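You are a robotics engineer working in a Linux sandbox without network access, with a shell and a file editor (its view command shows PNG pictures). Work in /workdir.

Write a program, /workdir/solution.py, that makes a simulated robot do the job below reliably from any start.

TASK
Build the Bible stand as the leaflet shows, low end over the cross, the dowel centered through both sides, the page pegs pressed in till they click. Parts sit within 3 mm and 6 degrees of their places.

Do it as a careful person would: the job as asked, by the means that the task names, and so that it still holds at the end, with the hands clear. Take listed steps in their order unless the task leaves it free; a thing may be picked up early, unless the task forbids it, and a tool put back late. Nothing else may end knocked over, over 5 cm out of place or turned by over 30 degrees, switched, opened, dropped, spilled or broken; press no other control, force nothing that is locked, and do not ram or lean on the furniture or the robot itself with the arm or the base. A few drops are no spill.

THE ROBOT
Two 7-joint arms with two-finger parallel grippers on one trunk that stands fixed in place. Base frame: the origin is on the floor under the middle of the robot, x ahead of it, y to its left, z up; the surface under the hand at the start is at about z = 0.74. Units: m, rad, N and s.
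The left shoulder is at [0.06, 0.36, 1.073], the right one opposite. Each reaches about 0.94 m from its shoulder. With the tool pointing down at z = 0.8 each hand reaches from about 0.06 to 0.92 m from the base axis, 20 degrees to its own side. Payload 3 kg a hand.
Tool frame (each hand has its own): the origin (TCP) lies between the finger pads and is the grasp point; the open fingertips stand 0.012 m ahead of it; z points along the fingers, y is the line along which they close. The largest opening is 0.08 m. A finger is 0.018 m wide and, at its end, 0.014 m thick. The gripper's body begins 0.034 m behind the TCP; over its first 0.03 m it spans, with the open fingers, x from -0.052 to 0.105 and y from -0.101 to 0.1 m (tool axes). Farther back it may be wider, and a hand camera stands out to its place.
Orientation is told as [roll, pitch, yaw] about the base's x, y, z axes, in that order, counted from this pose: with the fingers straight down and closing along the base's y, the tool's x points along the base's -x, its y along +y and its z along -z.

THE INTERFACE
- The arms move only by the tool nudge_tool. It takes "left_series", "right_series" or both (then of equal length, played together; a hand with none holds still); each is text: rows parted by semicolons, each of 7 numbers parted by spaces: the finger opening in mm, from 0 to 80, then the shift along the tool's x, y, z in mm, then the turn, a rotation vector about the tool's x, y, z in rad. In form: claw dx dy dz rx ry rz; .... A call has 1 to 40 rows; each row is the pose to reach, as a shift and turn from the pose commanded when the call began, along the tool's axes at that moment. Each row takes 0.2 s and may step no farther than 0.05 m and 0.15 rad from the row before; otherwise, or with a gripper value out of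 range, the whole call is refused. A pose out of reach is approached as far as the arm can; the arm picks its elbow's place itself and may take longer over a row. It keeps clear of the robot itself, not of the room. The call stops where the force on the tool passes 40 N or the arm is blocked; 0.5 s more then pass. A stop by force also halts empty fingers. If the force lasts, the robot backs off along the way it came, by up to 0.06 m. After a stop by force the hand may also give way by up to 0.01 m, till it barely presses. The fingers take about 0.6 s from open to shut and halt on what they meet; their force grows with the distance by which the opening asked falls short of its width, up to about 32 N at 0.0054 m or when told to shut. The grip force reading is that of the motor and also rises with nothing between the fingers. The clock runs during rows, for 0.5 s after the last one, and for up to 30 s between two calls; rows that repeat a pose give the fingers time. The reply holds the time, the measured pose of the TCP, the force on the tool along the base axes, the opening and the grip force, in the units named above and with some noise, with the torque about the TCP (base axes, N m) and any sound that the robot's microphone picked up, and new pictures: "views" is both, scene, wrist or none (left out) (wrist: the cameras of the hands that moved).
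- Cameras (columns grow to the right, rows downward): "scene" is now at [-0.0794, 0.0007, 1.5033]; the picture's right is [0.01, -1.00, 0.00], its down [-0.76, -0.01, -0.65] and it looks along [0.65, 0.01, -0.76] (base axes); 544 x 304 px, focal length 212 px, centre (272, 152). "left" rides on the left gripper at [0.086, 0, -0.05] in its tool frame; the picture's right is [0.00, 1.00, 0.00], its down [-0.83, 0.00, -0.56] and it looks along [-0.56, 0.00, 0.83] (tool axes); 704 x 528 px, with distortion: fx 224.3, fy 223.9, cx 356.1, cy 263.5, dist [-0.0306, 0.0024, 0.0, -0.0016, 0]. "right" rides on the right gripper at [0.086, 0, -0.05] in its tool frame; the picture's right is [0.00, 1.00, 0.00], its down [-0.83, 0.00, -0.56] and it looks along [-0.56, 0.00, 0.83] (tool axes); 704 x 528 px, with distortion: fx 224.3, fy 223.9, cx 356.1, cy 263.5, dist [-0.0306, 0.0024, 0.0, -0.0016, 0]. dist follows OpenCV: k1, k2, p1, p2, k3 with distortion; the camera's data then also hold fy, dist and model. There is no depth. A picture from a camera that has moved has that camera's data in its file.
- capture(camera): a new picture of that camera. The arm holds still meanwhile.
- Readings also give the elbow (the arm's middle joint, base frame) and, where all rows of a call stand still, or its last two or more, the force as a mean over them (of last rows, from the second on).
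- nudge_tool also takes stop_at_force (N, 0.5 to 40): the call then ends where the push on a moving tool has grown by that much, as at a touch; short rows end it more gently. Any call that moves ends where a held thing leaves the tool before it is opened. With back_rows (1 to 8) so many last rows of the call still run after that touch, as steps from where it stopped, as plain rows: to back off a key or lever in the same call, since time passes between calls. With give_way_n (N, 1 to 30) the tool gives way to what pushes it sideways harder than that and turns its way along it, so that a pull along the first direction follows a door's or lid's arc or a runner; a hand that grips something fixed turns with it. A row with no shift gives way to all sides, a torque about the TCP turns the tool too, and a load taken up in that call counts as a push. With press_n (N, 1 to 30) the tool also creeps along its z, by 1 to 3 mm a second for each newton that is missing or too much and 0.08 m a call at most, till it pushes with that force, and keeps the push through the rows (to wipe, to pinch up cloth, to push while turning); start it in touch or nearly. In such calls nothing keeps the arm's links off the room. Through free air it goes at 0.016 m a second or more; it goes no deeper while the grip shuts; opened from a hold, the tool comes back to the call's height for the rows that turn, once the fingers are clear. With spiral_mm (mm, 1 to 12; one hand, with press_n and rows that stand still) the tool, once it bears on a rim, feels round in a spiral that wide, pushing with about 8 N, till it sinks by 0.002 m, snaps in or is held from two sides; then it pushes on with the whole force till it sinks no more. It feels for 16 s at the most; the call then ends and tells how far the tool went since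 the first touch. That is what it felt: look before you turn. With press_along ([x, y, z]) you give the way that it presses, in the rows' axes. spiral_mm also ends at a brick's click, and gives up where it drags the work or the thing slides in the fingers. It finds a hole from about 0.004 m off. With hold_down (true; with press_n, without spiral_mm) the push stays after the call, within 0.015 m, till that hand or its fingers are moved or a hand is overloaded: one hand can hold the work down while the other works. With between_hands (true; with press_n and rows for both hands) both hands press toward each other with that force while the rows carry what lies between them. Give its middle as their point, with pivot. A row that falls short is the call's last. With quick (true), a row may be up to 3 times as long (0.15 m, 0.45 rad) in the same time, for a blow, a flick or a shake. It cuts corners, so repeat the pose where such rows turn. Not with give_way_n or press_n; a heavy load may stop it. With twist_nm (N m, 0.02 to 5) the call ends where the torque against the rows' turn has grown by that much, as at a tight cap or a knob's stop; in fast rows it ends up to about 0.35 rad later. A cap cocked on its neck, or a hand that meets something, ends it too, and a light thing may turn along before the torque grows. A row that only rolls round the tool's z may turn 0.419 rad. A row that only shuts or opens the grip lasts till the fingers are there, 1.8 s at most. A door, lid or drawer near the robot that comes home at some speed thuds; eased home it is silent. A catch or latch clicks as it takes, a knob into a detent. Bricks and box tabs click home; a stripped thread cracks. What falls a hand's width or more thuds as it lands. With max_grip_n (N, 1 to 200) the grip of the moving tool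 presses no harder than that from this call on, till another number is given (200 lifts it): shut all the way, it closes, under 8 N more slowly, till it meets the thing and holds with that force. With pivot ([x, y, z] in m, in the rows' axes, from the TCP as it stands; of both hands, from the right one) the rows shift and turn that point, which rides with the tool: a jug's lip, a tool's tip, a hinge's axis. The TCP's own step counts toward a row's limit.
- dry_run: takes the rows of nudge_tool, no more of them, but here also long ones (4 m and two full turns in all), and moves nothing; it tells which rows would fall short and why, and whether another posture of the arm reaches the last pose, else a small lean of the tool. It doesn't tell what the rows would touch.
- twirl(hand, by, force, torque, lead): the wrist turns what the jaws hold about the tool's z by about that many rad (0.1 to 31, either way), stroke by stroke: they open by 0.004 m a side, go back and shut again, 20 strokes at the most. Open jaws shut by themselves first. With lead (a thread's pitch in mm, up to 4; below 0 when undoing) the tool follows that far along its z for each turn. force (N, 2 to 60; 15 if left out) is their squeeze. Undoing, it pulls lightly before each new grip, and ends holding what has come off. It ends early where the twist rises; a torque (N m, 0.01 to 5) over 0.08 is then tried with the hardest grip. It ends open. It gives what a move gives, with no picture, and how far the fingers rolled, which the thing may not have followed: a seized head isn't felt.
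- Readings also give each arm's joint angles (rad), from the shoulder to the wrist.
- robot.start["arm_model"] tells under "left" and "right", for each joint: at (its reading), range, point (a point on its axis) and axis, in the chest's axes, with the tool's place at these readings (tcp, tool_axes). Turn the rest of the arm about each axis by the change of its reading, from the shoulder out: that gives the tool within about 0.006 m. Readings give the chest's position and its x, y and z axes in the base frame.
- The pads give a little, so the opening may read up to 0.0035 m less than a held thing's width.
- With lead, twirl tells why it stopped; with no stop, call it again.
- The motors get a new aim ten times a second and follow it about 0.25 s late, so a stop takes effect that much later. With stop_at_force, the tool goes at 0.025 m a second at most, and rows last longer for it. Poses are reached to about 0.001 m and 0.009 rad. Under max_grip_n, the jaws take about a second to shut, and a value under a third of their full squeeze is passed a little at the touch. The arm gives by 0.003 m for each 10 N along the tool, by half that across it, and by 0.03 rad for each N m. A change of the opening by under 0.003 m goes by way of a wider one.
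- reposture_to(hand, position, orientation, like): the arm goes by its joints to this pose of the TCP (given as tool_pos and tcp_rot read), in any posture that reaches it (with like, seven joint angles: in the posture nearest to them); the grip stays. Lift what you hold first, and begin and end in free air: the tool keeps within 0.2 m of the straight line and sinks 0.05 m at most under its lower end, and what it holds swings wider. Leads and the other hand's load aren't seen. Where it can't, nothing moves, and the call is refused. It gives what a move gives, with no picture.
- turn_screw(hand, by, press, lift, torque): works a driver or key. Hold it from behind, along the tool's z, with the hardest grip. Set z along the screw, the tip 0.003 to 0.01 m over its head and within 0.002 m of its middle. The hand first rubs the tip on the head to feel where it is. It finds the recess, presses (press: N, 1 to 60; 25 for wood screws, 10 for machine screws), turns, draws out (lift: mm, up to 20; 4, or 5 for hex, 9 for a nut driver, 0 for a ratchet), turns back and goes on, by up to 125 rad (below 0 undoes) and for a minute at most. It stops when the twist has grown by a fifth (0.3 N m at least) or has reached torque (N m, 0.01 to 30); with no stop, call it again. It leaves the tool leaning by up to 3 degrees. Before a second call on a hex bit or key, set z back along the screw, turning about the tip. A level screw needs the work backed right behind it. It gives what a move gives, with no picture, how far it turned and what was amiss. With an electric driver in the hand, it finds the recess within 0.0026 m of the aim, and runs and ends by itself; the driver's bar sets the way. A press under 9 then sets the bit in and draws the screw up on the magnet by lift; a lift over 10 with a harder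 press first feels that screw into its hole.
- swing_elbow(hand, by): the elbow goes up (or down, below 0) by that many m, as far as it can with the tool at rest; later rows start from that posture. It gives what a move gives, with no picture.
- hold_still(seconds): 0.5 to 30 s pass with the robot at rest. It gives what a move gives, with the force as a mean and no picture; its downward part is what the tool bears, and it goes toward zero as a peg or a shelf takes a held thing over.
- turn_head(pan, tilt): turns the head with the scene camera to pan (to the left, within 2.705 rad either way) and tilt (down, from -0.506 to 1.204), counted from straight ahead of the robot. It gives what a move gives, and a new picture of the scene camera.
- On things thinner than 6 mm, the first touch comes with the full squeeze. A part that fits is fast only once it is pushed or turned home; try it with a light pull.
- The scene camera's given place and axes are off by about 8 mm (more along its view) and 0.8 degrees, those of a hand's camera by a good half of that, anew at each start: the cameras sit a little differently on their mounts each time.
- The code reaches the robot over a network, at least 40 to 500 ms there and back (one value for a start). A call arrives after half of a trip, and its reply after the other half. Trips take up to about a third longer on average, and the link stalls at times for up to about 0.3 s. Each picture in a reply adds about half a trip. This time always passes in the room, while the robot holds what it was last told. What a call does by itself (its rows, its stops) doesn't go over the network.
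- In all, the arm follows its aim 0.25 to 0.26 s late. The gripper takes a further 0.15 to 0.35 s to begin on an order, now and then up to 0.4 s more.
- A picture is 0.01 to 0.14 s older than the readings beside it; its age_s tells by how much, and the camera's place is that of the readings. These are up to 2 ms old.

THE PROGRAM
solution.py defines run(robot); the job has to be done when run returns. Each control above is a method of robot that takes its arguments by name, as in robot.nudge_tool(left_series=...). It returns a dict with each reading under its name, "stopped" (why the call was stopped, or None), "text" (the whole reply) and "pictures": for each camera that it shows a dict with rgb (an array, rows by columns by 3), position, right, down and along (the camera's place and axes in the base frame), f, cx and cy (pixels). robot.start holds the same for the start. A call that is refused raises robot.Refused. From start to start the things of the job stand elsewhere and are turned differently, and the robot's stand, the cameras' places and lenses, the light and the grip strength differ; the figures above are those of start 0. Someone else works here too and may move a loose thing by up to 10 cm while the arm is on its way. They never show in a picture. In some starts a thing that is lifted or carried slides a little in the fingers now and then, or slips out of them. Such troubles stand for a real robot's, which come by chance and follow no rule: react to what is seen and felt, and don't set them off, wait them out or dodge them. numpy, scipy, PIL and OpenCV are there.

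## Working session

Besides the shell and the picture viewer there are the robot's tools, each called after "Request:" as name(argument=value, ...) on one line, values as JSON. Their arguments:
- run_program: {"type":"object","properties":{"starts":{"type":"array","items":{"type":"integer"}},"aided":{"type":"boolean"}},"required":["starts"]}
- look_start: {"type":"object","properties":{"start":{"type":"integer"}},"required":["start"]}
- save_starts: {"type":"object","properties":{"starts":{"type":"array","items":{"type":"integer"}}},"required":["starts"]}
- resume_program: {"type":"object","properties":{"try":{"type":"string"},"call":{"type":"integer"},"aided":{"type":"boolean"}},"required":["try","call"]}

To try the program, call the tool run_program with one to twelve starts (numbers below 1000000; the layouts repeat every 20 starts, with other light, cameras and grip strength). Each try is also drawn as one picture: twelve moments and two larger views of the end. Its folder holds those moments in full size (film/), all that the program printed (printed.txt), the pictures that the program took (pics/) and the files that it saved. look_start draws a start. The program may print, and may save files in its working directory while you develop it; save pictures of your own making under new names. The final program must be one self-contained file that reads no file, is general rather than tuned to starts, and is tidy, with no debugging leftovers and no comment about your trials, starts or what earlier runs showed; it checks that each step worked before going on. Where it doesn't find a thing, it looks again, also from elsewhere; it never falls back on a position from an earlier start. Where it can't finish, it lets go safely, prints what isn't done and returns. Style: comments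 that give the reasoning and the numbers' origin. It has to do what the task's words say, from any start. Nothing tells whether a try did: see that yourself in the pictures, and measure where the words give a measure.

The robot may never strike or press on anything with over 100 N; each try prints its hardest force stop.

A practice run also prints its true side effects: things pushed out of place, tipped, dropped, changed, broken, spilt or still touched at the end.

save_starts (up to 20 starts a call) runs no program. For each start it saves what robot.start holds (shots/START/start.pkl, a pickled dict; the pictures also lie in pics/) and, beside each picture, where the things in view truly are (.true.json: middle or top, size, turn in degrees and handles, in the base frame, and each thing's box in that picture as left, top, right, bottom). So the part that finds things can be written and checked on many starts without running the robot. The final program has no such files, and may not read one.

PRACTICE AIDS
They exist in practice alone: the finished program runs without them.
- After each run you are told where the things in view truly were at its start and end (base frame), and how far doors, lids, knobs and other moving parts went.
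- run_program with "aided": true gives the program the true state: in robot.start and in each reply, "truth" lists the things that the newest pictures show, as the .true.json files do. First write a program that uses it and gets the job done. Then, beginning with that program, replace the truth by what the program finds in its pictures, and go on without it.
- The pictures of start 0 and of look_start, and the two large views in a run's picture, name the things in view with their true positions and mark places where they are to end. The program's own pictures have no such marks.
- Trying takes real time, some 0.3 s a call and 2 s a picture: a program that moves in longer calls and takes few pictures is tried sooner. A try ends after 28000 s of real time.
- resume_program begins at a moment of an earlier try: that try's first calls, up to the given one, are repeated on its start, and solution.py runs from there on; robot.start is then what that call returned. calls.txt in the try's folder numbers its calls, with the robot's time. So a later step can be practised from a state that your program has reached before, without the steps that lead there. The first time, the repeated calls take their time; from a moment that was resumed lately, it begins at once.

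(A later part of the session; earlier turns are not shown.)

```bash
cd /workdir && cat src/e_arms.py src/f_world.py
```

```text
# --------------------------------------------------------------------------
# Moving an arm.
# --------------------------------------------------------------------------

HIGH = TABLE + 0.24     # at this height an empty hand clears the stand, 148 mm tall, however it leans


def hand_pose(position, yaw=0.0, pitch=0.0, roll=0.0):
    return pose(position, Rotation.from_euler("xyz", [roll, pitch, yaw]).as_matrix()) @ DOWN


def hand_angles(tool):
    """Yaw, pitch and roll."""
    R = tool @ DOWN
    return np.array([heading(R[:, 0]), -np.arcsin(np.clip(R[2, 0], -1, 1)), np.arctan2(R[2, 1], R[2, 2])])


def eye_pose(position, yaw, elevation):
    """The tool's pose that puts its camera at this position, looking so far below the horizon."""
    axes = hand_pose((0, 0, 0), yaw, elevation - LENS_ELEVATION)
    return shift(*(position - apply(axes, LENS[:3, 3]))) @ axes


def raised(T, height):
    return shift(z=max(0.0, height - T[2, 3])) @ T


def path(stops, pace):
    """Rows on straight lines through the stops, with one more at each, lest the arm cut the corner.

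    The yaw is swept as a number, so the wrist never winds up.
    """
    poses = []
    for start, goal in zip(stops, stops[1:]):
        a, b = np.r_[start[:3, 3], hand_angles(start)], np.r_[goal[:3, 3], hand_angles(goal)]
        count = int(max(np.linalg.norm(b[:3] - a[:3]) / pace, np.abs(b[3:] - a[3:]).sum() / 0.13)) + 1
        poses += [hand_pose(row[:3], *row[3:]) for row in np.linspace(a, b, count + 1)[1:]] + [goal]
    return poses


class Arm:
    """Moves are worked out from the measured pose, so errors do not add up."""

    def __init__(self, robot, name):
        self.robot, self.name = robot, name
        self.sign = 1 if name == "left" else -1
        self.other, self.opening, self.clicked = None, 80.0, False
        self.mount, self.offsets = np.eye(4), []
        self.part, self.grip = None, None       # what it holds, and the pose of that in the tool's frame
        self.read(robot.start)

    def read(self, reply):
        self.tool = hand_pose(reply[self.name + "_tool_pos"], *reply[self.name + "_tcp_rot"][::-1])
        self.width = reply[self.name + "_gripper_width"] / MM
        if self.part and self.width < 2:
            part, self.part = self.part, None
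            raise Trouble(f"the {part.shape.name} slipped out of the fingers")
        if self.part:
            self.part.pose = self.tool @ self.grip

    def series(self, poses):
        rows = [untwist(inv(self.tool) @ T) / [MM, MM, MM, 1, 1, 1] for T in poses]
        return {self.name + "_series": "; ".join(f"{self.opening:.1f} " + " ".join(f"{v:.4f}" for v in row) for row in rows)}

    def play(self, poses, **options):
        """Runs one row for each pose; returns why it stopped early, or None."""
        for first in range(0, len(poses), 40):
            reply = self.robot.nudge_tool(**self.series(poses[first:first + 40]), views="none", **options)
            self.clicked |= any(sound in reply["text"] for sound in ("snap", "click"))
            self.read(reply)
            if reply["stopped"]:
                return reply["stopped"]
        return None

    def strain(self, tool, lean=65):
        """A cost for how awkward a pose is. Near the table the hand may lean 65 degrees before the arm's links come too low."""
        yaw, pitch, _ = hand_angles(tool) / DEG
        slant = np.arccos(np.clip(-tool[2, 2], -1, 1)) / DEG
        if not -175 < self.sign * yaw < 95 or abs(pitch) > 65 or slant > lean:     # the yaw's limits are the last joint's
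            return np.inf
        return abs(self.sign * yaw + 20) / 60 + (slant / 45) ** 2 + 15 * max(0, -self.sign * tool[1, 3])

    def reaches(self, *goals):
        """Whether the arm could go by way of HIGH to the first goal, and on to the others."""
        poses = path([self.tool, raised(self.tool, HIGH), raised(goals[0], HIGH), *goals], 45 * MM)
        return "fall short" not in self.robot.dry_run(**self.series(poses[::-1][::1 + len(poses) // 40][::-1]))["text"]

    def move(self, *goals, pace=45 * MM, exact=True):
        """Through free air; the last pose is repeated till the arm, which lags by 0.25 s, is at rest.

        Rows count from the commanded pose, which lies off the measured one after a push; hence the second go.
        """
        for _ in range(2):
            poses, goals = path([self.tool, *goals], pace), goals[-1:]
            stopped = self.play(poses + poses[-1:])
            if stopped:
                raise Trouble(f"the {self.name} arm was stopped: {stopped}")
            distance, angle = apart(self.tool, goals[0])
            if not exact or distance < 6 * MM and angle < 4 * DEG:
                return
        raise Trouble(f"the {self.name} arm does not reach where it should")

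    def travel(self, goal, height=HIGH, exact=True):
        """Up, across and down."""
        self.move(raised(self.tool, height), raised(goal, height), goal, exact=exact)

    def settle(self, goal, tip=(0, 0, 0), way=Z, tolerance=0.35 * MM):
        """Brings a point that rides with the tool onto the line through its goal along `way`.

        The arm answers in steps of about 1 mm and 9 mrad, so this corrects by a share of
        the measured error till that is small, and leaves the turn alone once it is within a step.
        """
        for attempt in range(14):
            miss = apply(goal, tip) - apply(self.tool, tip)
            angles = untwist(inv(self.tool) @ goal)[3:]
            angles[np.abs(angles) < (0.005 if attempt < 8 else 0.009)] = 0
            along = miss @ way
            if not angles.any() and abs(along) < 1.2 * MM and np.linalg.norm(miss - along * way) < tolerance * (1 + attempt / 10):
                return
            share = 1.0 if np.linalg.norm(miss) > 2 * MM else 0.6
            aim = shift(*share * miss) @ self.tool @ shift(*tip) @ twist(np.r_[0, 0, 0, 0.8 * angles]) @ inv(shift(*tip))
            if self.play(path([self.tool, aim], 8 * MM), stop_at_force=12):
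                raise Trouble(f"the {self.name} hand met something while lining up")

    def slide(self, vector, pace, force):
        """A straight move that ends at a touch; returns whether it did.

        A stop takes 0.25 s, and the arm pushes 3 N harder for each mm it goes on,
        so where a touch is likely the pace (m a row) should be about 1 mm.
        """
        count = int(np.linalg.norm(vector) / pace) + 1
        poses = [shift(*vector * min(1, k / count)) @ self.tool for k in range(1, count + 3)]
        return self.play(poses, stop_at_force=force) is not None

    def fingers(self, opening):
        self.opening = min(opening, 80)
        self.play([self.tool] * 4)

    def hold(self, part, grip):
        self.part, self.grip = part, grip
        part.pose = self.tool @ grip

    def release(self, gap=10):
        self.part = None
        self.fingers(self.width + gap)

    def back_off(self, distance=0.035):
        self.move(self.tool @ shift(z=-distance), pace=8 * MM, exact=False)

    def blocks(self):
        return hand(self.tool, self.width).blocks()

    def remount(self, mount, views):
        self.mount = mount
        for view in views:
            view.eye = view.nominal @ mount

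    def capture(self):
        """A picture's camera data are steadier than the readings, but lie beside them by a fixed offset."""
        picture = self.robot.capture(camera=self.name)["pictures"][self.name]
        axes = Rotation.from_matrix(np.c_[picture["right"], picture["down"], picture["along"]]).as_matrix()
        self.offsets.append(picture["position"] - apply(self.tool, LENS[:3, 3]))
        nominal = pose(picture["position"] - np.mean(self.offsets, 0), axes)
        own = np.delete(self.blocks(), CAMERA_BOXES, 0)
        return View(picture, nominal, self.mount, np.concatenate([own, self.other.blocks()]))


# --------------------------------------------------------------------------
# What is known of the table.
# --------------------------------------------------------------------------

PLINTH_TOP = TABLE + 22 * MM
FOUND = 0.45            # edge support: a part in its true place gives 0.5 to 0.9, a wrong place under 0.4
KIT = {PLINTH: 1, SIDE: 2, RAIL: 3, DOWEL: 1, LEDGE: 1, PEG: 2}
FLIPS = {PLINTH: [Z], RAIL: [X], LEDGE: [X], PEG: [X]}


class Seat:
    """Where a part belongs, in mm from the middle of the plinth's top."""

    def __init__(self, name, shape, position, axes=np.eye(4)):
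        self.name, self.shape, self.pose = name, shape, shift(*np.array(position) * MM) @ axes


def bar_top(shape, x):
    return slope_top(x) - NOTCH_DEPTH - LAP + shape.height


ACROSS = turn(Z, -90 * DEG)
# In the leaflet's order. The rails go in from the lowest up, so that the hand never reaches down beside one.
# The hands hold the dowel along its x axis, which leans 12 degrees to keep them off the leaflet.
SEATS = ([Seat("right side", SIDE, (0, -SLOT_Y, 0)), Seat("left side", SIDE, (0, SLOT_Y, 0)),
          Seat("dowel", DOWEL, HOLE, turn(Y, 78 * DEG) @ turn(X, -90 * DEG))] +
         [Seat(f"{name} rail", RAIL, (x, 0, bar_top(RAIL, x)), ACROSS) for name, x in zip(("low", "middle", "top"), NOTCHES[1:])] +
         [Seat("ledge", LEDGE, (NOTCHES[0], 0, bar_top(LEDGE, NOTCHES[0])), ACROSS)] +
         [Seat(f"{name} peg", PEG, (NOTCHES[0], y, bar_top(LEDGE, NOTCHES[0]))) for name, y in (("right", -PEG_Y), ("left", PEG_Y))])


def spread(x=0.0, y=0.0, z=0.0, rx=0.0, ry=0.0, rz=0.0):
    """Standard deviations, given in mm and degrees."""
    return np.maximum(np.r_[x * MM, y * MM, z * MM, rx * DEG, ry * DEG, rz * DEG], 1e-6)


def level(T):
    """The pose with its tilt taken out."""
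    return shift(*T[:3, 3]) @ turn(Z, heading(T[:3, 0]))


class World:
    def __init__(self):
        self.parts = []
        self.clutter, self.spots = np.zeros((0, 3)), []

    @property
    def plinth(self):
        return next((part for part in self.parts if part.shape is PLINTH), None)

    def mounted(self, shape=None):
        return [part for part in self.parts if part.seat and shape in (None, part.shape)]

    def loose(self, shape):
        return [part for part in self.parts if part.shape is shape and not part.seat]

    def missing(self, shape):
        return KIT[shape] - sum(part.shape is shape for part in self.parts)

    def stand(self):
        return [self.plinth] + self.mounted()

    def empty_seats(self):
        return [seat for seat in SEATS if all(part.seat is not seat for part in self.parts)]

    def place_of(self, seat):
        """A seat's pose in the room. Once both sides stand, the rest goes by them."""
        frame, sides = self.plinth.pose, self.mounted(SIDE)
        if len(sides) == 2 and seat.shape is not SIDE:
            right, left = (side.pose[:3, 3] for side in sorted(sides, key=lambda side: side.seat.pose[1, 3]))
            frame = shift(*(left + right) / 2) @ turn(Z, heading(left - right) - 90 * DEG)
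        return frame @ seat.pose

    def sits(self, part, seat):
        """The task allows 3 mm and 6 degrees, less what the cameras may be off. A peg that has not clicked stands higher."""
        place, middle = self.place_of(seat), shift(*part.shape.middle)
        distance, angle = apart(part.twin(place) @ middle, place @ middle)
        return part.shape is seat.shape and distance < (1.8 if part.shape is PEG else 2.3) * MM and angle < 5 * DEG

    def offset(self, part, seat):
        """Where a part is, in mm along the axes of a seat."""
        return apply(inv(self.place_of(seat)), part.pose[:3, 3]) / MM

    def engaged(self, part, seat):
        """Whether a part is so far in its seat that it stays there when let go."""
        if part.shape is not DOWEL:
            return np.linalg.norm(self.offset(part, seat)) < 9
        hole = apply(inv(part.pose) @ self.place_of(seat), -SLOT_Y * MM * Z) / MM
        return np.linalg.norm(hole[:2]) < 3 and abs(hole[2]) < 85

    # ---- Following parts that are known

    def blocks(self, without):
        """Edges within 2 mm of the table are lost in its shadows, so it counts as that much higher."""
        table = block(-2000, 2000, -2000, 2000, 0, TABLE / MM + 2)
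        return np.concatenate([part.blocks() for part in self.parts if part is not without] + [[table]])

    def fit(self, group, views, frame, deviations, search=True):
        """Fits parts as one rigid body; the deviations are along the axes of `frame`. Nothing is moved yet."""
        sights = []
        for part in group:
            others, inside = self.blocks(part), inv(frame) @ part.pose
            sights += [Sight(view, part.shape, lambda x, inside=inside: frame @ twist(x) @ inside, others) for view in views]
        fit = Fit(sights, deviations, search)
        fit.motion = frame @ twist(fit.x) @ inv(frame)
        return fit

    def locate(self, group, views, frame, *ranges):
        """Moves the parts to the best fit. A wider range counts only if it fits clearly better."""
        best = None
        for deviations in ranges:
            fit = self.fit(group, views, frame, deviations)
            if best is None or fit.support > best.support + 0.025:
                best = fit
        if best.support < FOUND:
            raise Trouble(f"the {group[0].shape.name} is not where it was")
        for part in group:
            part.pose = best.motion @ part.pose
        return best

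    def camera_error(self, views, parts, far):
        """The change of camera, common to the views, that fits them to the parts; about `far` mm at most."""
        sights = [Sight(view, part.shape, lambda x, T=part.pose: T, self.blocks(part), lambda x, T=view.eye: T @ twist(x))
                  for view in views for part in parts]
        return twist(Fit(sights, far * spread(1, 1, 1, 0.15, 0.15, 0.15), search=False).x)

    def see_resting(self, part, views):
        """A thing at rest keeps its height and tilt, and one picture would tell those badly."""
        frame = shift(*part.middle())
        self.locate([part], views, frame, spread(1.5, 1.5, 0.2, 0.1, 0.1, 0.7), spread(6, 6, 0.2, 0.1, 0.1, 3))

    def see_held(self, arm, views, *more):
        """Between the pads a part can slide and turn in their plane, and hardly otherwise."""
        ranges = [spread(far, 0.3, far, 0.3, 0.8 * far, 0.3) for far in (1.5, 5, 14)]
        self.locate([arm.part], views, arm.tool, *ranges, *more)
        arm.grip = inv(arm.tool) @ arm.part.pose

    def see_stand(self, views):
        """Finds the stand, then sets each camera right by it, so that what is measured next is measured against it."""
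        self.locate(self.stand(), views, self.plinth.pose, spread(1, 1, rz=0.4), spread(6, 6, rz=2.5))
        for view in views:
            view.eye = view.eye @ self.camera_error([view], self.stand(), 0.3)
        # Each side has 0.5 mm of play in its slot.
        for side in self.mounted(SIDE):
            side.pose = self.fit([side], views, side.pose, spread(0.3, 0.2), search=False).motion @ side.pose

    # ---- Finding parts

    def refit(self, part, views, far, along=0):
        """Fits a part in all six ways, by about `far` mm at its ends and `along` mm lengthwise; returns the support."""
        inside = part.shape.probes[0]
        if part.shape is PLINTH:
            part.pose = level(shift(z=PLINTH_TOP - part.pose[2, 3]) @ part.pose)
            deviations = far * spread(1, 1, rz=0.6)
        else:
            deviations = far * MM / np.r_[1, 1, 1, part.shape.levers]
            deviations[inside.var(0).argmax()] += along * MM
        fit = self.fit([part], views, part.pose @ shift(*inside.mean(0)), deviations, search=far > 1)
        part.pose = fit.motion @ part.pose
        return fit.support

    def examine(self, shape, guess, volume, views):
        """The part that lies near a guess, or None."""
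        part = Part(shape, guess)
        support = self.refit(part, views, 2.5)
        if support < 0.7 * FOUND:
            return None
        # Colours hardly tell a part from itself moved lengthwise, turned about or upside down; its edges do.
        middle = shift(*shape.middle)
        flips = [np.eye(4)] + [middle @ turn(axis, np.pi) @ inv(middle) for axis in FLIPS.get(shape, [])]
        for other in [Part(shape, part.pose @ flip) for flip in flips]:
            better = self.refit(other, views, 1.5, 0.06 * np.ptp(shape.points, axis=0).max() / MM)
            if better > support:
                support, part = better, other
        inside, outside, _, height = volume.tally(shape, part.pose[None])
        # The top of a rail would pass for the dowel, but for the wood beside it.
        if support > FOUND and inside > 0.33 and height > -3 * MM and (shape is not DOWEL or outside < 0.3 * inside):
            return part
        return None

    def discover(self, shape, volume, views, random, leaning):
        """Adds what it finds of the missing parts of this shape, looking in their seats first."""
        wrong = []
        for attempt in range(3):
            if not self.missing(shape):
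                return
            if attempt:
                guesses = volume.search(shape, random, wrong, leaning)[:5]
            else:
                guesses = [self.place_of(seat) for seat in SEATS if seat.shape is shape and self.plinth]
            for guess in guesses:
                if self.missing(shape) and volume.tally(shape, guess[None])[0] > 0.3:
                    part = self.examine(shape, guess, volume, views)
                    if part:
                        self.parts.append(part)
                        volume.explain(part)
                    elif attempt:
                        wrong.append(guess)

    def review(self, views):
        """Forgets all but those parts of the stand that are still to be seen in their places."""
        if not self.plinth:
            self.parts = []
            return
        self.parts = self.stand()
        motion = self.fit(self.parts, views, self.plinth.pose, spread(6, 6, rz=3)).motion
        for part in self.parts:
            part.pose = motion @ part.pose
        self.parts = [part for part in self.parts if self.refit(part, views, 1.5, 2) > FOUND]

    def find_all(self, views):
        """Searches the table for the parts that are missing."""
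        random = np.random.default_rng(len(views))
        for attempt in range(2):
            volume = Volume(views, self.blocks(None)[:-1])
            if not attempt:
                self.clutter, self.spots = volume.clutter(), volume.spots()
            for part in self.parts:
                volume.explain(part)
            for leaning, shape in product((False, True)[:attempt + 1], KIT):
                self.discover(shape, volume, views, random, leaning)
            if not any(map(self.missing, KIT)):
                return

    def assign_seats(self):
        for part in self.parts:
            part.seat = None
        for seat, part in product(SEATS if self.plinth else [], self.parts):
            if self.sits(part, seat):
                part.seat = seat

    # ---- Room

    def crowding(self, body, want, without=()):
        """A cost of 1 for each mm by which a body has less than `want` mm of room; infinite where it hits."""
        if body.points()[:, 2].min() < TABLE - 0.5 * MM:
            return np.inf
        cost = 0
        for part in self.parts:
            room = np.inf if part in without else body.gap(part) / MM
            if room < -1:
                return np.inf
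            cost += max(0, want - room)
        # The clutter is known to a few cells only, and rather too large.
        room = clearance(apply(inv(body.pose), self.clutter[np.linalg.norm(self.clutter - body.middle(), axis=1) < 0.2]), body.shape.blocks)
        return cost + max(0, want - 4 - room / MM)
```

```bash
cd /workdir && cat src/g_plan.py
```

```text
# --------------------------------------------------------------------------
# Choosing how to hold a part. Costs are counted like mm of missing room.
# --------------------------------------------------------------------------

BACK = 0.03             # the fingers come in along the tool's z from this far
HALF_WAY = -46.0        # with the dowel's middle here, the hand at its tail is 3 mm from the side


class Grasp:
    """`held` is the tool's pose in the part's frame; `width` and `gap` are the mm between the pads and how much wider they open.

    `lean` tips the hand against the part; the closing fingers then tip the part too.
    """

    def __init__(self, cost, held, width, gap, lean=np.eye(4)):
        self.cost, self.held, self.tool = cost, held, lean @ held
        self.width, self.opening = width, width + gap


def both_ways(*angles):
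    return [0] + [sign * angle for angle in angles for sign in (-1, 1)]


def by_edge(x, z, pitch, flip=0):
    """Across the thickness of a board."""
    return hand_pose((x * MM, 0, z * MM), pitch=pitch * DEG) @ turn(Z, flip * np.pi)


def by_width(x, z, width, thickness, rolls):
    """Grasps for a board that lies flat or nearly so: across `width`, the fingertips 1 mm short of its underside."""
    for face, flip, pitch, roll in product((-90, 90), (0, 1), both_ways(15, 30), rolls):
        sin, cos = abs(np.sin(roll * DEG)), np.cos(roll * DEG)
        depth = max(thickness / 2 - 1, (width * sin - thickness * cos) / 2 + 2) * MM - FINGER * abs(np.sin(pitch * DEG))
        held = (shift(x * MM, 0, z * MM) @ turn(X, (face + roll) * DEG) @ hand_pose(-depth * Z, flip * np.pi, pitch * DEG) @
                shift(z=-FINGERTIP))
        for gap in (16, 8):
            yield abs(pitch) / 4 + abs(roll) / 3, held, width * cos + thickness * sin, gap


def side_grasps():
    # On a tooth of the sloped edge: best square to the slope and over the centre of weight, at x = 8.
    for x, depth, pitch, gap in product((8, 39, -38), (19, 9), (-31, -15, 0, -45), (9, 6)):
        yield Grasp(abs(x - 8) / 12 + (19 - depth) / 4 + abs(pitch + 31) / 8, by_edge(x, slope_top(x) - depth, pitch), 9, gap)
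    # A side that leans on something may have any edge on top.
    edges = [(67, 20, 90), (67, 60, 90), (67, 100, 90), (-67, 18, -90), (-30, -5, 180), (30, -5, 180), (39, 95, -31), (-38, 49, -31)]
    for (x, z, pitch), extra, flip in product(edges, both_ways(25), (0, 1)):
        yield Grasp(8 + abs(extra) / 10, by_edge(x, z, pitch + extra, flip), 9, 12)
    # Only the low end fits between the fingers: one pad on the shoulder, one on the tip of the first tooth.
    for cost, *rest in by_width(-66, 21, 42, 9, both_ways(15)):
        yield Grasp(8 + cost, *rest)


def bar_grasps(bar):
    # 8 mm off the middle the hand's rear box and its camera both pass the sides.
    foot = shift(z=-bar.height * MM)
    for x, depth, pitch, roll, gap in product((-8, -30, 30, -85, 85), (4, 1, -2), both_ways(15, 30), both_ways(5, 10, 15), (14, 10, 6)):
        cost = abs(x + 8) / 15 + (4 - depth) / 2 + abs(pitch) / 6 + abs(roll) / 3 + abs(gap - 10) / 8
        yield Grasp(cost, by_edge(x, -depth, pitch), bar.thickness, gap, foot @ turn(X, roll * DEG) @ inv(foot))
    # Upside down or flat, it is held off its middle, which is left for the other hand, and clear of the notches.
    for x in (-45, 45, -85, 85, -20, 20):
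        yield Grasp(12, by_edge(x, 4 - bar.height, 180), bar.thickness, 10)
        for cost, *rest in by_width(x, -bar.height / 2, bar.height, bar.thickness, both_ways(15, 30, 45)) if x < 0 else []:
            yield Grasp(4 + abs(x) / 30 + cost, *rest)


def dowel_grasps():
    # In the pads' groove; or, off the table, with the fingertips 0.7 mm short of its underside.
    for reach, tilt, gap in product((80, 45, 0, -45, -80), both_ways(10, 20, 30), (12, 7)):
        cost, axes = (80 - reach) / 20 + abs(tilt) / 3, hand_pose(-reach * MM * Z, pitch=(tilt - 90) * DEG)
        yield Grasp(cost, axes @ shift(z=-GROOVE), 10, gap)
        yield Grasp(cost + 3, shift(4.3 * MM - FINGER * abs(np.sin(tilt * DEG))) @ axes @ shift(z=-FINGERTIP), 10, gap)


def peg_grasps():
    for tilt, height, gap in product(both_ways(15, 30), (16, 20), (16, 8)):
        yield Grasp(abs(tilt) / 4 + (height - 16) / 2, hand_pose(height * MM * Z, pitch=tilt * DEG) @ shift(z=-GROOVE), 11.5, gap)
    # A lying peg is held in the pads' corners: the hand then leans as far one way at the table as the other way at the ledge.
    for (tilt, height), gap in product(((-45, 14), (-36, 13), (-54, 16), (-90, 21)), (16, 8)):
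        held = hand_pose((5 * MM, 0, height * MM), pitch=tilt * DEG) @ shift(FINGER, 0, -FINGERTIP)
        yield Grasp(12 + abs(tilt + 45) / 6, held, 11.5, gap)


GRASPS = {SIDE: [*side_grasps()], RAIL: [*bar_grasps(RAIL)], LEDGE: [*bar_grasps(LEDGE)], DOWEL: [*dowel_grasps()], PEG: [*peg_grasps()]}


def cheapest(options, costs):
    """The least total of what costs(*option) yields, and that option. The sums grow only while they may still win."""
    options = list(options)
    heap = [(0.0, i, costs(*option)) for i, option in enumerate(options)]
    while heap:
        total, i, rest = heapq.heappop(heap)
        more = next(rest, None)
        if more is None:
            return total, options[i]
        if more < np.inf:
            heapq.heappush(heap, (total + more, i, rest))
    return np.inf, None


def way_in(tool):
    """Over a grasp, before it, and at it."""
    return [shift(z=0.06) @ tool @ shift(z=-BACK), tool @ shift(z=-BACK), tool]


class Plan:
    """Ways to bring a part to one seat. With `ask`, the robot is asked whether its arms reach the poses."""

    def __init__(self, world, seat):
        self.world, self.seat, self.known = world, seat, {}

    def landing(self, arm, part, held, width, ask=False):
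        """The cost of setting a part in when it is held like this, and the symmetry to turn it by."""
        world, place, dowel = self.world, self.world.place_of(self.seat), self.seat.shape is DOWEL

        def costs(symmetry):
            if dowel:
                way = [place @ shift(z=y * MM) @ held for y in (HALF_WAY, -90, -130, -170)]
            else:
                way = [shift(z=height) @ place @ symmetry @ held for height in (0, 0.025)]
            yield arm.strain(way[0]) + (np.inf if dowel and arm.sign > 0 else 0)
            for tool in way + [way[0] @ shift(z=-BACK)]:
                yield world.crowding(hand(tool, width + 10), 3, [part])
            yield 0 if not ask or arm.reaches(*way[::-1]) else np.inf

        return cheapest(zip(part.shape.symmetries[:1 if dowel else None]), costs)

    def remembered(self, method, arm, part, grasp):
        key = method, arm, part, grasp.held.tobytes()
            self.known[key] = method(arm, part, grasp.held, grasp.width)[0]

    def meeting(self, giver, part, held, tool, ask):
        """Where the part is to be for a change of hands: each wrist on its own side, both hands leaning alike."""
        taker, tools = giver.other, np.array([held, tool])
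        wrists = apply(held, -0.2 * Z) - apply(tool, -0.2 * Z)
        # Its z runs from the right wrist to the left one and its x down.
        pair = frame_of(tools[:, :3, 3].mean(0), giver.sign * wrists, tools[:, :3, 2].sum(0) + 0.01 * held[:3, 1])
        centre = np.maximum(self.world.plinth.pose[:3, 3] - 0.11 * X, [0.42, -1, 0])

        def costs(T):
            yield giver.strain(T @ held, 100) + taker.strain(T @ tool, 100) + 20 * (apply(T, pair[:3, 3])[2] - TABLE)
            for body in (Part(part.shape, T), hand(T @ held, 60), hand(T @ tool, 30), hand(T @ tool @ shift(z=-0.09), 30)):
                yield self.world.crowding(body, 30, [part])
            yield 0 if not ask or giver.reaches(T @ held) and taker.reaches(T @ tool @ shift(z=-0.09), T @ tool) else np.inf

        places = [frame_of([*centre[:2], TABLE + height], apply(turn(Z, yaw * DEG), Y), apply(turn(Y, pitch * DEG), -Z)) @ inv(pair)
                  for height, yaw, pitch in product((0.17, 0.23, 0.29), both_ways(25, 50), both_ways(25))]
        return cheapest(zip(places), costs)

    def handover(self, giver, part, held, width, ask=False):
        """The cost of having the other hand take the part and set it in; its grasp, and the symmetry that goes with it."""
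        def costs(grasp, symmetry):
            yield grasp.cost
            yield self.remembered(self.landing, giver.other, part, grasp)
            for back in (0, 0.02, 0.05):
                tool = symmetry @ grasp.held @ shift(z=-back)
                room = min(hand(held, width + 10).gap(hand(tool, grasp.opening)),
                           hand(held @ shift(z=-back), width + 10).gap(hand(symmetry @ grasp.held, grasp.opening))) / MM
                yield np.inf if room < 5 or part.gap(hand(part.pose @ tool, grasp.opening)) < 1.5 * MM else max(0, 15 - room) / 3
            yield self.meeting(giver, part, held, symmetry @ grasp.held, ask)[0]

        grasps = [grasp for grasp in GRASPS[part.shape] if np.allclose(grasp.tool, grasp.held) and grasp.opening > grasp.width + 8]
        return cheapest(product(grasps if part.shape is not PEG else [], part.shape.symmetries), costs)

    def pick(self, parts, arms):
        """The part, arm and grasp to begin with, and which of the part's twin poses the grasp refers to."""
        world = self.world

        def costs(part, arm, grasp, place):
            # The nearer a part lies to the stand, the more it is in the way, and the harder to get at later.
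            yield grasp.cost + 400 * np.linalg.norm((part.middle() - world.plinth.middle())[:2])
            way = way_in(place @ grasp.tool)
            yield arm.strain(way[-1])
            room = part.gap(hand(way[-1], grasp.opening)) / MM
            yield np.inf if room < -1 else max(0, 4.5 - room)
            for tool, weight in zip(way[::-1], (2.5, 0.5, 0.5)):
                yield weight * world.crowding(hand(tool, grasp.opening), 4, [part])
            landing = self.remembered(self.landing, arm, part, grasp)
            yield min(landing, 20)
            if landing > 20:
                # A change of hands, or failing that, a change of place on the table.
                yield min(self.remembered(self.handover, arm, part, grasp), landing - 20, 60)
            yield 0 if arm.reaches(*way) else np.inf

        options = [(part, arm, grasp, place) for part in parts for place in part.twins() for arm in arms for grasp in GRASPS[part.shape]]
        option = cheapest(options, costs)[1]
        if option is None:
            raise Trouble(f"there is no room to take a {self.seat.shape.name}")
        return option
```

```bash
cd /workdir && cat src/h_task.py; cat dev/hook.py
```

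```text
# --------------------------------------------------------------------------
# The job.
# --------------------------------------------------------------------------

# Where the left camera looks over the table from (x, y, z, yaw, elevation); mirrored for the right.
SURVEY = [(0.38, 0.26, 1.10, 0, 75), (0.48, 0.42, 1.02, -75, 55), (0.57, 0.24, 1.06, -90, 85),
          (0.31, 0.22, 1.00, -25, 52), (0.40, 0.04, 1.01, 0, 68), (0.54, -0.02, 1.03, 55, 62),
          (0.34, 0.12, 1.04, 35, 80)]
# Where the free left camera watches a part go in from, in mm from the plinth; mirrored for the right.
SPOTS = {SIDE: (-160, 320, 170), DOWEL: (-170, 210, 170), RAIL: (-200, 250, 190), LEDGE: (-200, 250, 190), PEG: (-170, 250, 170)}
FIRST_HOLE_SPOTS = [(-250, 20, 180), (-90, 150, 290)]
# If a part does not enter twice, the cameras are taken to be off, and it is tried 1 mm to each side.
NUDGES = [shift(x * MM, y * MM) for x, y in ((0, 0), (0, 0), (0, 1), (0, -1), (1, 0), (-1, 0))]


def gates(shape):
    """The heights over its seat, in mm, at which a part first meets something, and where its lowest end is."""
    if shape is SIDE:
        return [TAB], -TAB
    if shape is PEG:
        return [PIN], -PIN
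    # A bar's legs reach the side's upper tooth first, then the roofs of its notches do.
    tooth = NOTCH_DEPTH + 0.6 * (shape.thickness / 2 + 1)
    return [tooth + LAP, tooth], LAP - shape.height


class Job:
    def __init__(self, robot):
        self.robot, self.world = robot, World()
        self.arms = self.left, self.right = Arm(robot, "left"), Arm(robot, "right")
        self.left.other, self.right.other = self.right, self.left
        self.seat = SEATS[0]        # the one being worked on

    def park(self, arm):
        goal = hand_pose((0.40, 0.42 * arm.sign, TABLE + 0.36))
        if apart(arm.tool, goal)[0] > 10 * MM:
            arm.travel(goal)

    # ---- Looking

    def survey(self):
        """Finds all parts and which of them sit in their seats. For a missing one it looks again, from farther out and in."""
        world, views = self.world, {arm: [] for arm in self.arms}
        for outward in (0, 0.11, -0.07):
            for arm in self.arms:
                arm.opening = 80
                for x, y, z, yaw, elevation in SURVEY:
                    arm.move(eye_pose(np.array([x, (y + outward) * arm.sign, z]), yaw * arm.sign * DEG, elevation * DEG), exact=False)
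                    views[arm].append(arm.capture())
                self.park(arm)
                if not world.parts:
                    arm.remount(calibrate(views[arm]), views[arm])
            both = views[self.left] + views[self.right]
            if not outward:
                world.review(both)
            world.find_all(both)
            if not any(map(world.missing, KIT)):
                break
        if not world.plinth:
            raise Trouble("the plinth is not to be seen")
        # The parts' known sizes then take the cameras' errors from 1 mm down to 0.3 mm.
        for _ in range(2):
            for arm in self.arms:
                arm.remount(arm.mount @ world.camera_error(views[arm], world.parts, 1.0), views[arm])
            for part in world.parts:
                world.refit(part, both, 1)
        world.assign_seats()

    def watch(self, arm, spots):
        """Finds the stand, and what this hand holds, in its own picture and in the other hand's from these spots."""
        watcher, goals, views = arm.other, [], []
        watcher.opening = 80
        for spot in spots:
            eye, target = apply(self.world.plinth.pose, np.array([spot, (0, 0, 55)]) * [MM, watcher.sign * MM, MM])
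            goals.append(eye_pose(eye, heading(target - eye), np.arcsin(unit(eye - target)[2])))
        for goal in sorted(goals, key=lambda T: apart(T, watcher.tool)[0]):
            if apart(watcher.tool, goal)[0] > 30 * MM:
                watcher.travel(goal, exact=False)
            views.append(watcher.capture())
        views.append(arm.capture())
        self.world.see_stand(views)
        if arm.part:
            self.world.see_held(arm, views)
        return views

    # ---- Taking and carrying

    def take(self, plan, parts, arms):
        """Closes a hand on one of the parts, after a look at it from 9 and from 3 cm."""
        if not parts:
            raise Trouble(f"no {plan.seat.shape.name} is to be seen")
        for arm in self.arms:
            self.park(arm)
        part, arm, grasp, place = plan.pick(parts, arms)
        part.pose, arm.opening = place, grasp.opening
        arm.travel(way_in(part.pose @ grasp.tool)[0])
        views = [arm.capture()]
        self.world.see_resting(part, views)
        arm.move(way_in(part.pose @ grasp.tool)[1])
        self.world.see_resting(part, views + [arm.capture()])
        self.grab(arm, part, grasp)
        return arm

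    def grab(self, arm, part, grasp):
        tool = part.pose @ grasp.tool
        arm.settle(tool @ shift(z=-BACK), way=tool[:3, 2], tolerance=0.6 * MM)
        if arm.slide(tool[:3, 3] - arm.tool[:3, 3], 4 * MM, 3) and apart(arm.tool, tool)[0] > 2.5 * MM:
            raise Trouble(f"the fingers touched something on their way to the {part.shape.name}")
        arm.settle(tool, way=0 * Z, tolerance=0.55 * MM)
        arm.fingers(0)
        # The pads give by up to 3.5 mm, and a part held aslant may come straight.
        if not 0.85 * grasp.width - 3 < arm.width < 1.1 * grasp.width + 2:
            arm.fingers(max(grasp.opening, arm.width + 6))
            raise Trouble(f"the fingers missed the {part.shape.name}")
        arm.hold(part, inv(grasp.held))

    def lift(self, arm):
        """Out of a holder or a seat. The heaviest part weighs 1 N, the plinth 4 N."""
        if arm.slide(0.03 * Z, 6 * MM, 4):
            name = arm.part.shape.name
            arm.release()
            raise Trouble(f"the {name} is caught")

    def carry(self, arm, goal):
        """No higher than the way needs, so that a part that slips does not fall far."""
        def crowding(tool):
            bodies = hand(tool, arm.width), Part(arm.part.shape, tool @ arm.grip)
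            return sum(self.world.crowding(body, 12, [arm.part]) for body in bodies)

        allowed = min(crowding(goal), 5) + 0.5
        for height in np.arange(TABLE + 0.04, TABLE + 0.35, 0.02):
            if all(crowding(tool) < allowed for tool in path([raised(arm.tool, height), raised(goal, height)], 15 * MM)):
                break
        arm.travel(goal, height)

    def hand_over(self, giver, plan):
        """The other hand takes the part in the air, by a grasp that suits the seat."""
        taker, part, held = giver.other, giver.part, inv(giver.grip)
        option = plan.handover(giver, part, held, giver.width, ask=True)[1]
        if option is None:
            raise Trouble(f"the {part.shape.name} cannot be set in as it is held")
        grasp, symmetry = option
        place, = plan.meeting(giver, part, held, symmetry @ grasp.held, ask=True)[1]
        self.carry(giver, place @ held)
        giver.hold(part, giver.grip @ symmetry)
        taker.opening, views = grasp.opening, [giver.capture()]
        for back in (0.09, BACK):
            taker.move(part.pose @ grasp.held @ shift(z=-back))
            views.append(taker.capture())
            self.world.see_held(giver, views, spread(3, 1.5, 3, 12, 3, 2))
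        self.grab(taker, part, grasp)
        giver.release()
        giver.back_off(0.07)
        self.park(giver)
        return taker

    def fetch(self, plan):
        """Gets a part for the seat into a hand, held so that it can go in."""
        arm = self.take(plan, self.world.loose(plan.seat.shape), self.arms)
        self.lift(arm)
        for last in (False, True):
            option = plan.landing(arm, arm.part, inv(arm.grip), arm.width, ask=True)[1]
            if option:
                arm.hold(arm.part, arm.grip @ inv(option[0]))
                return arm
            if not last:
                arm = self.hand_over(arm, plan)
        raise Trouble(f"the {arm.name} hand does not get to the seat of the {plan.seat.name}")

    def put_down(self, arm):
        """Lays the held part on a free spot of the table. Its pose in the fingers may be in doubt, so it feels its way down."""
        self.lift(arm)
        part = arm.part

        def costs(tool):
            yield arm.strain(tool, 100) + 10 * apart(tool, arm.tool)[0]
            yield self.world.crowding(Part(part.shape, tool @ arm.grip), 30, [part])
            yield self.world.crowding(hand(tool, arm.width + 10), 30, [part])
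            yield 0 if arm.reaches(tool) else np.inf

        foot = np.r_[part.middle()[:2], part.points()[:, 2].min() - 5 * MM]
        option = cheapest(zip(shift(*spot) @ turn(Z, yaw * DEG) @ shift(*-foot) @ arm.tool
                              for spot in self.world.spots for yaw in both_ways(45, 90)), costs)[1]
        if option:
            self.carry(arm, shift(z=0.05) @ option[0])
        arm.slide(Z * (TABLE - 3 * MM - part.points()[:, 2].min()), 2 * MM, 2)
        arm.release()

    def clear_hands(self):
        """Wherever a step broke off: nothing stays in the hands, and they leave the table."""
        for arm in sorted(self.arms, key=lambda arm: arm.part is not None):
            if arm.part and self.world.engaged(arm.part, self.seat):
                arm.release()
            elif arm.part:
                self.put_down(arm)
            if arm.opening < 80:
                arm.back_off()
            self.park(arm)

    # ---- Setting in

    def set_in(self, arm, plan):
        """Lowers the held part into its seat, lining it up anew 2 mm before each thing it could meet."""
        world, seat, part = self.world, plan.seat, arm.part
        heights, tip = gates(part.shape)

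        def tool(height, nudge=np.eye(4)):
            return world.place_of(seat) @ nudge @ shift(z=height * MM) @ inv(arm.grip)

        self.carry(arm, tool(heights[0] + 24))
        self.watch(arm, [SPOTS[part.shape]])
        for nudge in NUDGES:
            if plan.landing(arm, part, inv(arm.grip), arm.width)[1] is None:
                raise Trouble(f"the {part.shape.name} has slid too far in the fingers")
            start = min(world.offset(part, seat)[2] + 2.5, heights[0] + 2)
            stops = [start] + [height + 2 for height in heights if height + 6 < start] + [-4]
            for above, below in zip(stops, stops[1:]):
                arm.settle(tool(above, nudge), apply(arm.grip, tip * MM * Z))
                if arm.slide(Z * (below - world.offset(part, seat)[2]) * MM, 1.5 * MM, 3 if part.shape is PEG else 5):
                    break
            self.watch(arm, [SPOTS[part.shape]])
            # A peg's pin goes in by 3 mm before its catch bears.
            if world.offset(part, seat)[2] < (8.5 if part.shape is PEG else 2):
                return
        raise Trouble(f"the {seat.name} does not go in")

    def press(self, arm, seat):
        """Presses a peg ever harder till it clicks. The arm gives 0.3 mm for each N."""
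        arm.clicked = False
        for force in (9, 15, 22, 30):
            arm.slide(-Z * (self.world.offset(arm.part, seat)[2] + 3 + 0.3 * force) * MM, 1 * MM, force)
            if arm.clicked:
                return
        raise Trouble(f"the {seat.name} does not click")

    def push(self, arm, seat, end, spots):
        """Moves the held dowel along the holes' line till its middle is `end` mm from the stand's."""
        world, dowel, nudges = self.world, arm.part, iter(NUDGES)

        def tool(y, nudge=np.eye(4)):
            return world.place_of(seat) @ nudge @ shift(z=y * MM) @ inv(arm.grip)

        for _ in range(4 + len(NUDGES)):
            self.watch(arm, spots)
            at, way = world.offset(dowel, seat)[2], world.place_of(seat)[:3, 2]
            if abs(at - end) < (2.5 if end else 1):
                return
            # The plinth slides at 2 N, so a missed hole may not be felt: the tip goes in by 7 mm, then comes a look.
            face = next((y for y in (-SLOT_Y - 94.5, SLOT_Y - 94.5) if at < y + 4 < end), None)
            if face is None:
                arm.settle(tool(at), way=way, tolerance=0.6 * MM)
                arm.slide(tool(min(end, at + 60))[:3, 3] - arm.tool[:3, 3], 4 * MM, 3)
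            else:
                arm.settle(tool(face - 2.5, next(nudges, NUDGES[0])), apply(arm.grip, 70 * MM * Z), way, 0.5 * MM)
                arm.slide(way * (face + 7.5 - world.offset(dowel, seat)[2]) * MM, 1.5 * MM, 3)
        raise Trouble("the dowel does not go into its hole")

    def thread(self, plan):
        """The right hand brings the dowel through the first side; the left takes it between the sides, near the second hole."""
        world, seat, left, right = self.world, plan.seat, self.left, self.right
        dowel = next((part for part in world.loose(DOWEL) if world.engaged(part, seat)), None)
        if dowel is None:
            dowel = self.fetch(plan).part
            self.carry(right, world.place_of(seat) @ shift(z=(-SLOT_Y - 110) * MM) @ inv(right.grip))
        elif world.offset(dowel, seat)[2] < SLOT_Y - 91:
            self.take(plan, [dowel], [right])
        if right.part:
            self.push(right, seat, HALF_WAY, FIRST_HOLE_SPOTS)
        for _ in range(4):
            # Between the sides, its body and its camera leave the hand the stretch from y = 2 to 28.
            at = world.offset(dowel, seat)[2]
            end = at + np.clip(-at, -26, 26)
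            dowel.pose = dowel.twin(world.place_of(seat))
            held = shift(z=(2 + max(0, at - end) - at) * MM) @ turn(X, np.pi) @ hand_pose((0, 0, 0), pitch=-90 * DEG) @ shift(z=-GROOVE)
            grasp = Grasp(0, held, 10, 12)
            left.opening = grasp.opening
            if apart(left.tool, dowel.pose @ held)[0] > 0.07:
                left.travel(way_in(dowel.pose @ held)[0])
            self.grab(left, dowel, grasp)
            if right.part:
                right.release()
                right.back_off()
                self.park(right)
            self.push(left, seat, end, [SPOTS[DOWEL]])
            if not end:
                return left
            left.release()
            left.back_off(BACK)
        raise Trouble("the dowel does not come to the middle")

    def mount(self, seat):
        world, plan, self.seat = self.world, Plan(self.world, seat), seat
        if seat.shape is DOWEL:
            arm = self.thread(plan)
        else:
            arm = self.fetch(plan)
            self.set_in(arm, plan)
        if seat.shape is PEG:
            self.press(arm, seat)
        part = arm.part
        arm.release()
        arm.back_off()
        # Let go, it must be seen in its seat, which leaves it little play but along its way in.
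        part.pose = world.place_of(seat)
        views = self.watch(arm, [SPOTS[seat.shape]])
        part.pose = world.place_of(seat)
        world.locate([part], views, part.pose, spread(0.5, 0.5, 2, 0.5, 0.8, 0.4))
        if not world.sits(part, seat):
            raise Trouble(f"the {seat.name} does not sit")
        part.pose, part.seat = world.place_of(seat), seat

    def build(self):
        """After any trouble, and at the end, the whole table is looked over anew; the work goes on from what is seen."""
        troubles = []
        for _ in range(14):
            try:
                self.clear_hands()
                if troubles.count(self.seat) > 4:
                    break
                self.survey()
                if not self.world.empty_seats():
                    print("The stand is built.")
                    return
                for seat in self.world.empty_seats():
                    self.mount(seat)
            except (Trouble, self.robot.Refused) as trouble:
                print(f"At the {self.seat.name}: {trouble}.")
                troubles.append(self.seat)
        print("Not done: " + (", ".join(seat.name for seat in self.world.empty_seats()) or "the last check") + ".")


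def run(robot):
    Job(robot).build()

# ======================= dev instrumentation =======================
import pickle, time, traceback, sys, glob, builtins
np.set_printoptions(suppress=True,linewidth=220,precision=2)
class Dev: cost={}; w0=time.time(); n=0; t=0; calls=0; save=True; last_truth=[]; truth={}; job=None; log=None; sups=[]; on_call=None; dry=0
def log(*a):
    if Dev.log is None: Dev.log=open('log.txt','w')
    builtins.print(*a,file=Dev.log,flush=True)
def print(*a,**k): log('>>>',*a); builtins.print('#%d'%Dev.calls,*a)
def _note_truth(r):
    tr=r.get('truth')
    if isinstance(tr,dict): tr=tr.get('things',[]) if 'things' in tr else [t for v in tr.values() for t in (v['things'] if isinstance(v,dict) else v)]
    Dev.last_truth=tr or Dev.last_truth
class Spy:
    def __init__(s,r): s.r=r; s.start=r.start; s.Refused=r.Refused; _note_truth(r.start)
    def __getattr__(s,name):
        def f(**kw):
            if Dev.on_call: kw=Dev.on_call(name,kw) or kw
            w0=time.time(); t0=Dev.t; r=getattr(s.r,name)(**kw); c=Dev.cost.setdefault(name,[0,0,0]); c[0]+=1; c[1]+=time.time()-w0; c[2]+=r.get('t',t0)-t0; Dev.t=r.get('t',Dev.t); _note_truth(r)
            Dev.calls+=name!='dry_run' or DRY_COUNTS
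            extra=[l for l in (r.get('text') or '').split('\n') if l and not l.startswith(('t:','left_','right_','chest','head','left joints','right joints','every row'))]
            extra=[l.replace('the force on the tool changed by as much as was asked; the commanded pose now lies on the row\'s line, as far along as the tool got','touch') for l in extra]
            if name!='capture' and extra: log('      #%d t=%.1f'%(Dev.calls,Dev.t),name[:3],' | '.join(extra)[:260])
            Dev.reply=r
            return r
        return f
DRY_COUNTS=True
def _fmt(T): return '%s %s'%(T[:3,3]*1e3,np.degrees(Rotation.from_matrix(T[:3,:3]).as_euler('xyz')))
def wrapm(cls,name,after=None,before=None):
    old=getattr(cls,name)
    def new(self,*a,**k):
        b=before(self,*a,**k) if before else None
        r=old(self,*a,**k)
        if after: after(self,r,b,*a,**k)
        return r
    setattr(cls,name,new)
def _F(a): return np.array(Dev.reply.get(a.name+'_mean force') or Dev.reply.get(a.name+'_wrist_force') or [0,0,0])
def _settled(self,r,b,goal,tip=(0,0,0),*a,**k):
    log('    settle #%d calls=%d miss'%(Dev.calls,Dev.calls-b),(apply(self.tool,tip)-apply(goal,tip))*1e3,untwist(inv(goal)@self.tool)[3:]*1e3)
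wrapm(Arm,'settle',_settled,lambda *a,**k:Dev.calls)
wrapm(Arm,'slide',lambda self,r,b,v,*a,**k:log('    slide #%d'%Dev.calls,self.name,'asked',np.array(v)*1e3,'went',(self.tool[:3,3]-b)*1e3,'stop',r,'F',_F(self),'w %.1f'%self.width),lambda self,*a,**k:self.tool[:3,3].copy())
wrapm(Arm,'fingers',lambda self,r,b,o,*a,**k:log('    fingers #%d'%Dev.calls,self.name,'%.0f'%o,'w %.1f'%self.width,'F',_F(self)))
wrapm(Arm,'travel',lambda self,r,b,g,height=HIGH,**k:self.part and log('    carried #%d'%Dev.calls,self.name,'at %.2f'%height))
def _parts(job): return [(p.shape.name,p.pose,p.seat and p.seat.name,[a.name for a in job.arms if a.part is p]) for p in job.world.parts]
def _captured(self,v,b):
    Dev.n+=1; v.n=Dev.n; v.hand=self.name; v.truth=Dev.last_truth
    if Dev.save:
        d=dict(png=cv2.imencode('.png',v.rgb)[1],nominal=v.nominal,eye=v.eye,blockers=v.blockers,focal=v.focal,centre=v.centre,dist=v.dist,hand=self.name,
               tools={a.name:a.tool for a in (self,self.other)},widths={a.name:a.width for a in (self,self.other)},call=Dev.calls,truth=Dev.last_truth,parts=_parts(Dev.job))
        pickle.dump(d,open('v_%03d.pkl'%Dev.n,'wb'))
wrapm(Arm,'capture',_captured)
wrapm(World,'fit',lambda self,fit,b,*a,**k:Dev.sups.append('%.2f'%fit.support))
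_loc=World.locate
def _locate(self,group,views,*a,**k):
    Dev.sups=[]; ids=[v.n for v in views]; head='  locate #%d %s+%d v%s'%(Dev.calls,group[0].shape.name,len(group)-1,ids if len(ids)<5 else 'many')
    try: fit=_loc(self,group,views,*a,**k)
    except Trouble: log(head,'FAILED',Dev.sups); raise
    seat=Dev.job.seat
    log(head,'sup','/'.join(Dev.sups),'n %d x'%fit.count,fit.x[:3]*1e3,np.degrees(fit.x[3:6]),*(('seat',_fmt(inv(self.place_of(seat))@group[0].pose)) if group[0].shape is seat.shape else ('at',_fmt(group[0].pose)))); return fit
World.locate=_locate
def _picked(self,r,b,*a,**k):
    part,arm,g,place=r; T=place@g.tool
    log('  pick %.1fs'%(time.process_time()-b),arm.name,part.shape.name,'tcp',T[:3,3]*1e3,'ypr',np.degrees(hand_angles(T)),'held at',g.held[:3,3]*1e3,'cost %.1f open %.0f'%(g.cost,g.opening),'crowd %.1f'%self.world.crowding(hand(T,g.opening),4,[part]))
wrapm(Plan,'pick',_picked,lambda *a,**k:time.process_time())
for _n in ('hand_over','put_down'): wrapm(Job,_n,None,lambda self,*a,_n=_n,**k:print(_n))
wrapm(World,'refit',lambda self,r,b,part,*a,**k:setattr(part,'sup',r))
wrapm(World,'review',lambda self,r,b,views:log('  review',[(p.shape.name,'%.2f'%p.sup,p in self.parts) for p in b if hasattr(p,'sup')]),lambda self,views:self.stand() if self.plinth else [])
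def _found(self,r,b,views):
    Dev.views=views; log('  find_all v%d-%d %.0fs missing'%(min(v.n for v in views),max(v.n for v in views),time.process_time()-b),{s.name:self.missing(s) for s in KIT if self.missing(s)})
wrapm(World,'find_all',_found,lambda *a:time.process_time())
TN={'stand plinth':PLINTH,'sloped stand side':SIDE,'notched rail':RAIL,'book ledge':LEDGE,'long dowel':DOWEL,'page peg':PEG}
def _surveyed(self,r,b):
    w=self.world; tr={(t['name'],tuple(t['centre'])):t for v in Dev.views for t in v.truth if t['name'] in TN and 'centre' in t}; worst=0
    for p in w.parts:
        c=[(np.linalg.norm(p.middle()-t['centre'])*1e3,t['tilt']) for t in tr.values() if TN[t['name']] is p.shape]; e=min(c) if c else (-1,-1); worst=max(worst,e[0])
        log('   ',p.shape.name,'sup %.2f'%getattr(p,'sup',0),_fmt(p.pose),'truth err %.1f tilt %s'%e,*((p.seat.name,_fmt(inv(w.place_of(p.seat))@p.twin(w.place_of(p.seat)))) if p.seat else ()))
    if worst>2.5: print('SURVEY ERROR %.1f'%worst)
    Dev.final=list(tr.values())
wrapm(Job,'survey',_surveyed)
def verdict():
    T=getattr(Dev,'final',[]); pl=[t for t in T if t['name']=='stand plinth']
    if not pl: return 'no truth'
    F=shift(*pl[0]['centre'][:2],PLINTH_TOP)@Dev.job.world.plinth.pose@shift(*-Dev.job.world.plinth.pose[:3,:3].T@Dev.job.world.plinth.pose[:3,3]); out=[]
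    for s in SEATS:
        c=[np.linalg.norm(apply(F@s.pose,s.shape.middle)-t['centre'])*1e3 for t in T if TN[t['name']] is s.shape]; out.append(min(c) if c else 99)
    return ('GOOD ' if max(out)<2.6 else 'BAD ')+' '.join('%.1f'%x for x in out)
def save_state(job,tag):
    pickle.dump(dict(parts=_parts(job),clutter=job.world.clutter,spots=job.world.spots,calls=Dev.calls,n=Dev.n,arms={a.name:dict(opening=a.opening,mount=a.mount,offsets=a.offsets,grip=a.grip) for a in job.arms}),open('state_%04d.pkl'%Dev.calls,'wb'))
    log('== %s  (call %d, t=%.0f) wall %.0f cpu %.0f'%(tag,Dev.calls,Dev.t,time.time()-Dev.w0,time.process_time()))
wrapm(Job,'mount',None,lambda self,seat:save_state(self,seat.name))
wrapm(Job,'survey',None,lambda self:save_state(self,'survey'))
def load_state(job,f):
    d=pickle.load(open(f,'rb')); SH={s.name:s for s in KIT}; ST={s.name:s for s in SEATS}
    job.world.parts=[Part(SH[n],T) for n,T,s,h in d['parts']]; job.world.clutter=d['clutter']; job.world.spots=d['spots']; Dev.calls=d['calls']; Dev.n=d['n']
    for p,q in zip(job.world.parts,d['parts']): p.seat=ST.get(q[2])
    for a in job.arms: a.__dict__.update(d['arms'][a.name])
RESUME=None; SKIP_SURVEY=False
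def run(robot):
    job=Dev.job=Job(Spy(robot))
    try:
        if RESUME:
            load_state(job,glob.glob('/workdir/runs/%03d_start%d/state_%04d.pkl'%RESUME)[0])
            if SKIP_SURVEY:
                def once(): del job.survey
                job.survey=once
        job.build()
    except Exception: traceback.print_exc(file=sys.stdout,limit=-3)
    print(verdict(),'t=%.0f wall %.0f cpu %.0f pics %d'%(Dev.t,time.time()-Dev.w0,time.process_time(),Dev.n))
```

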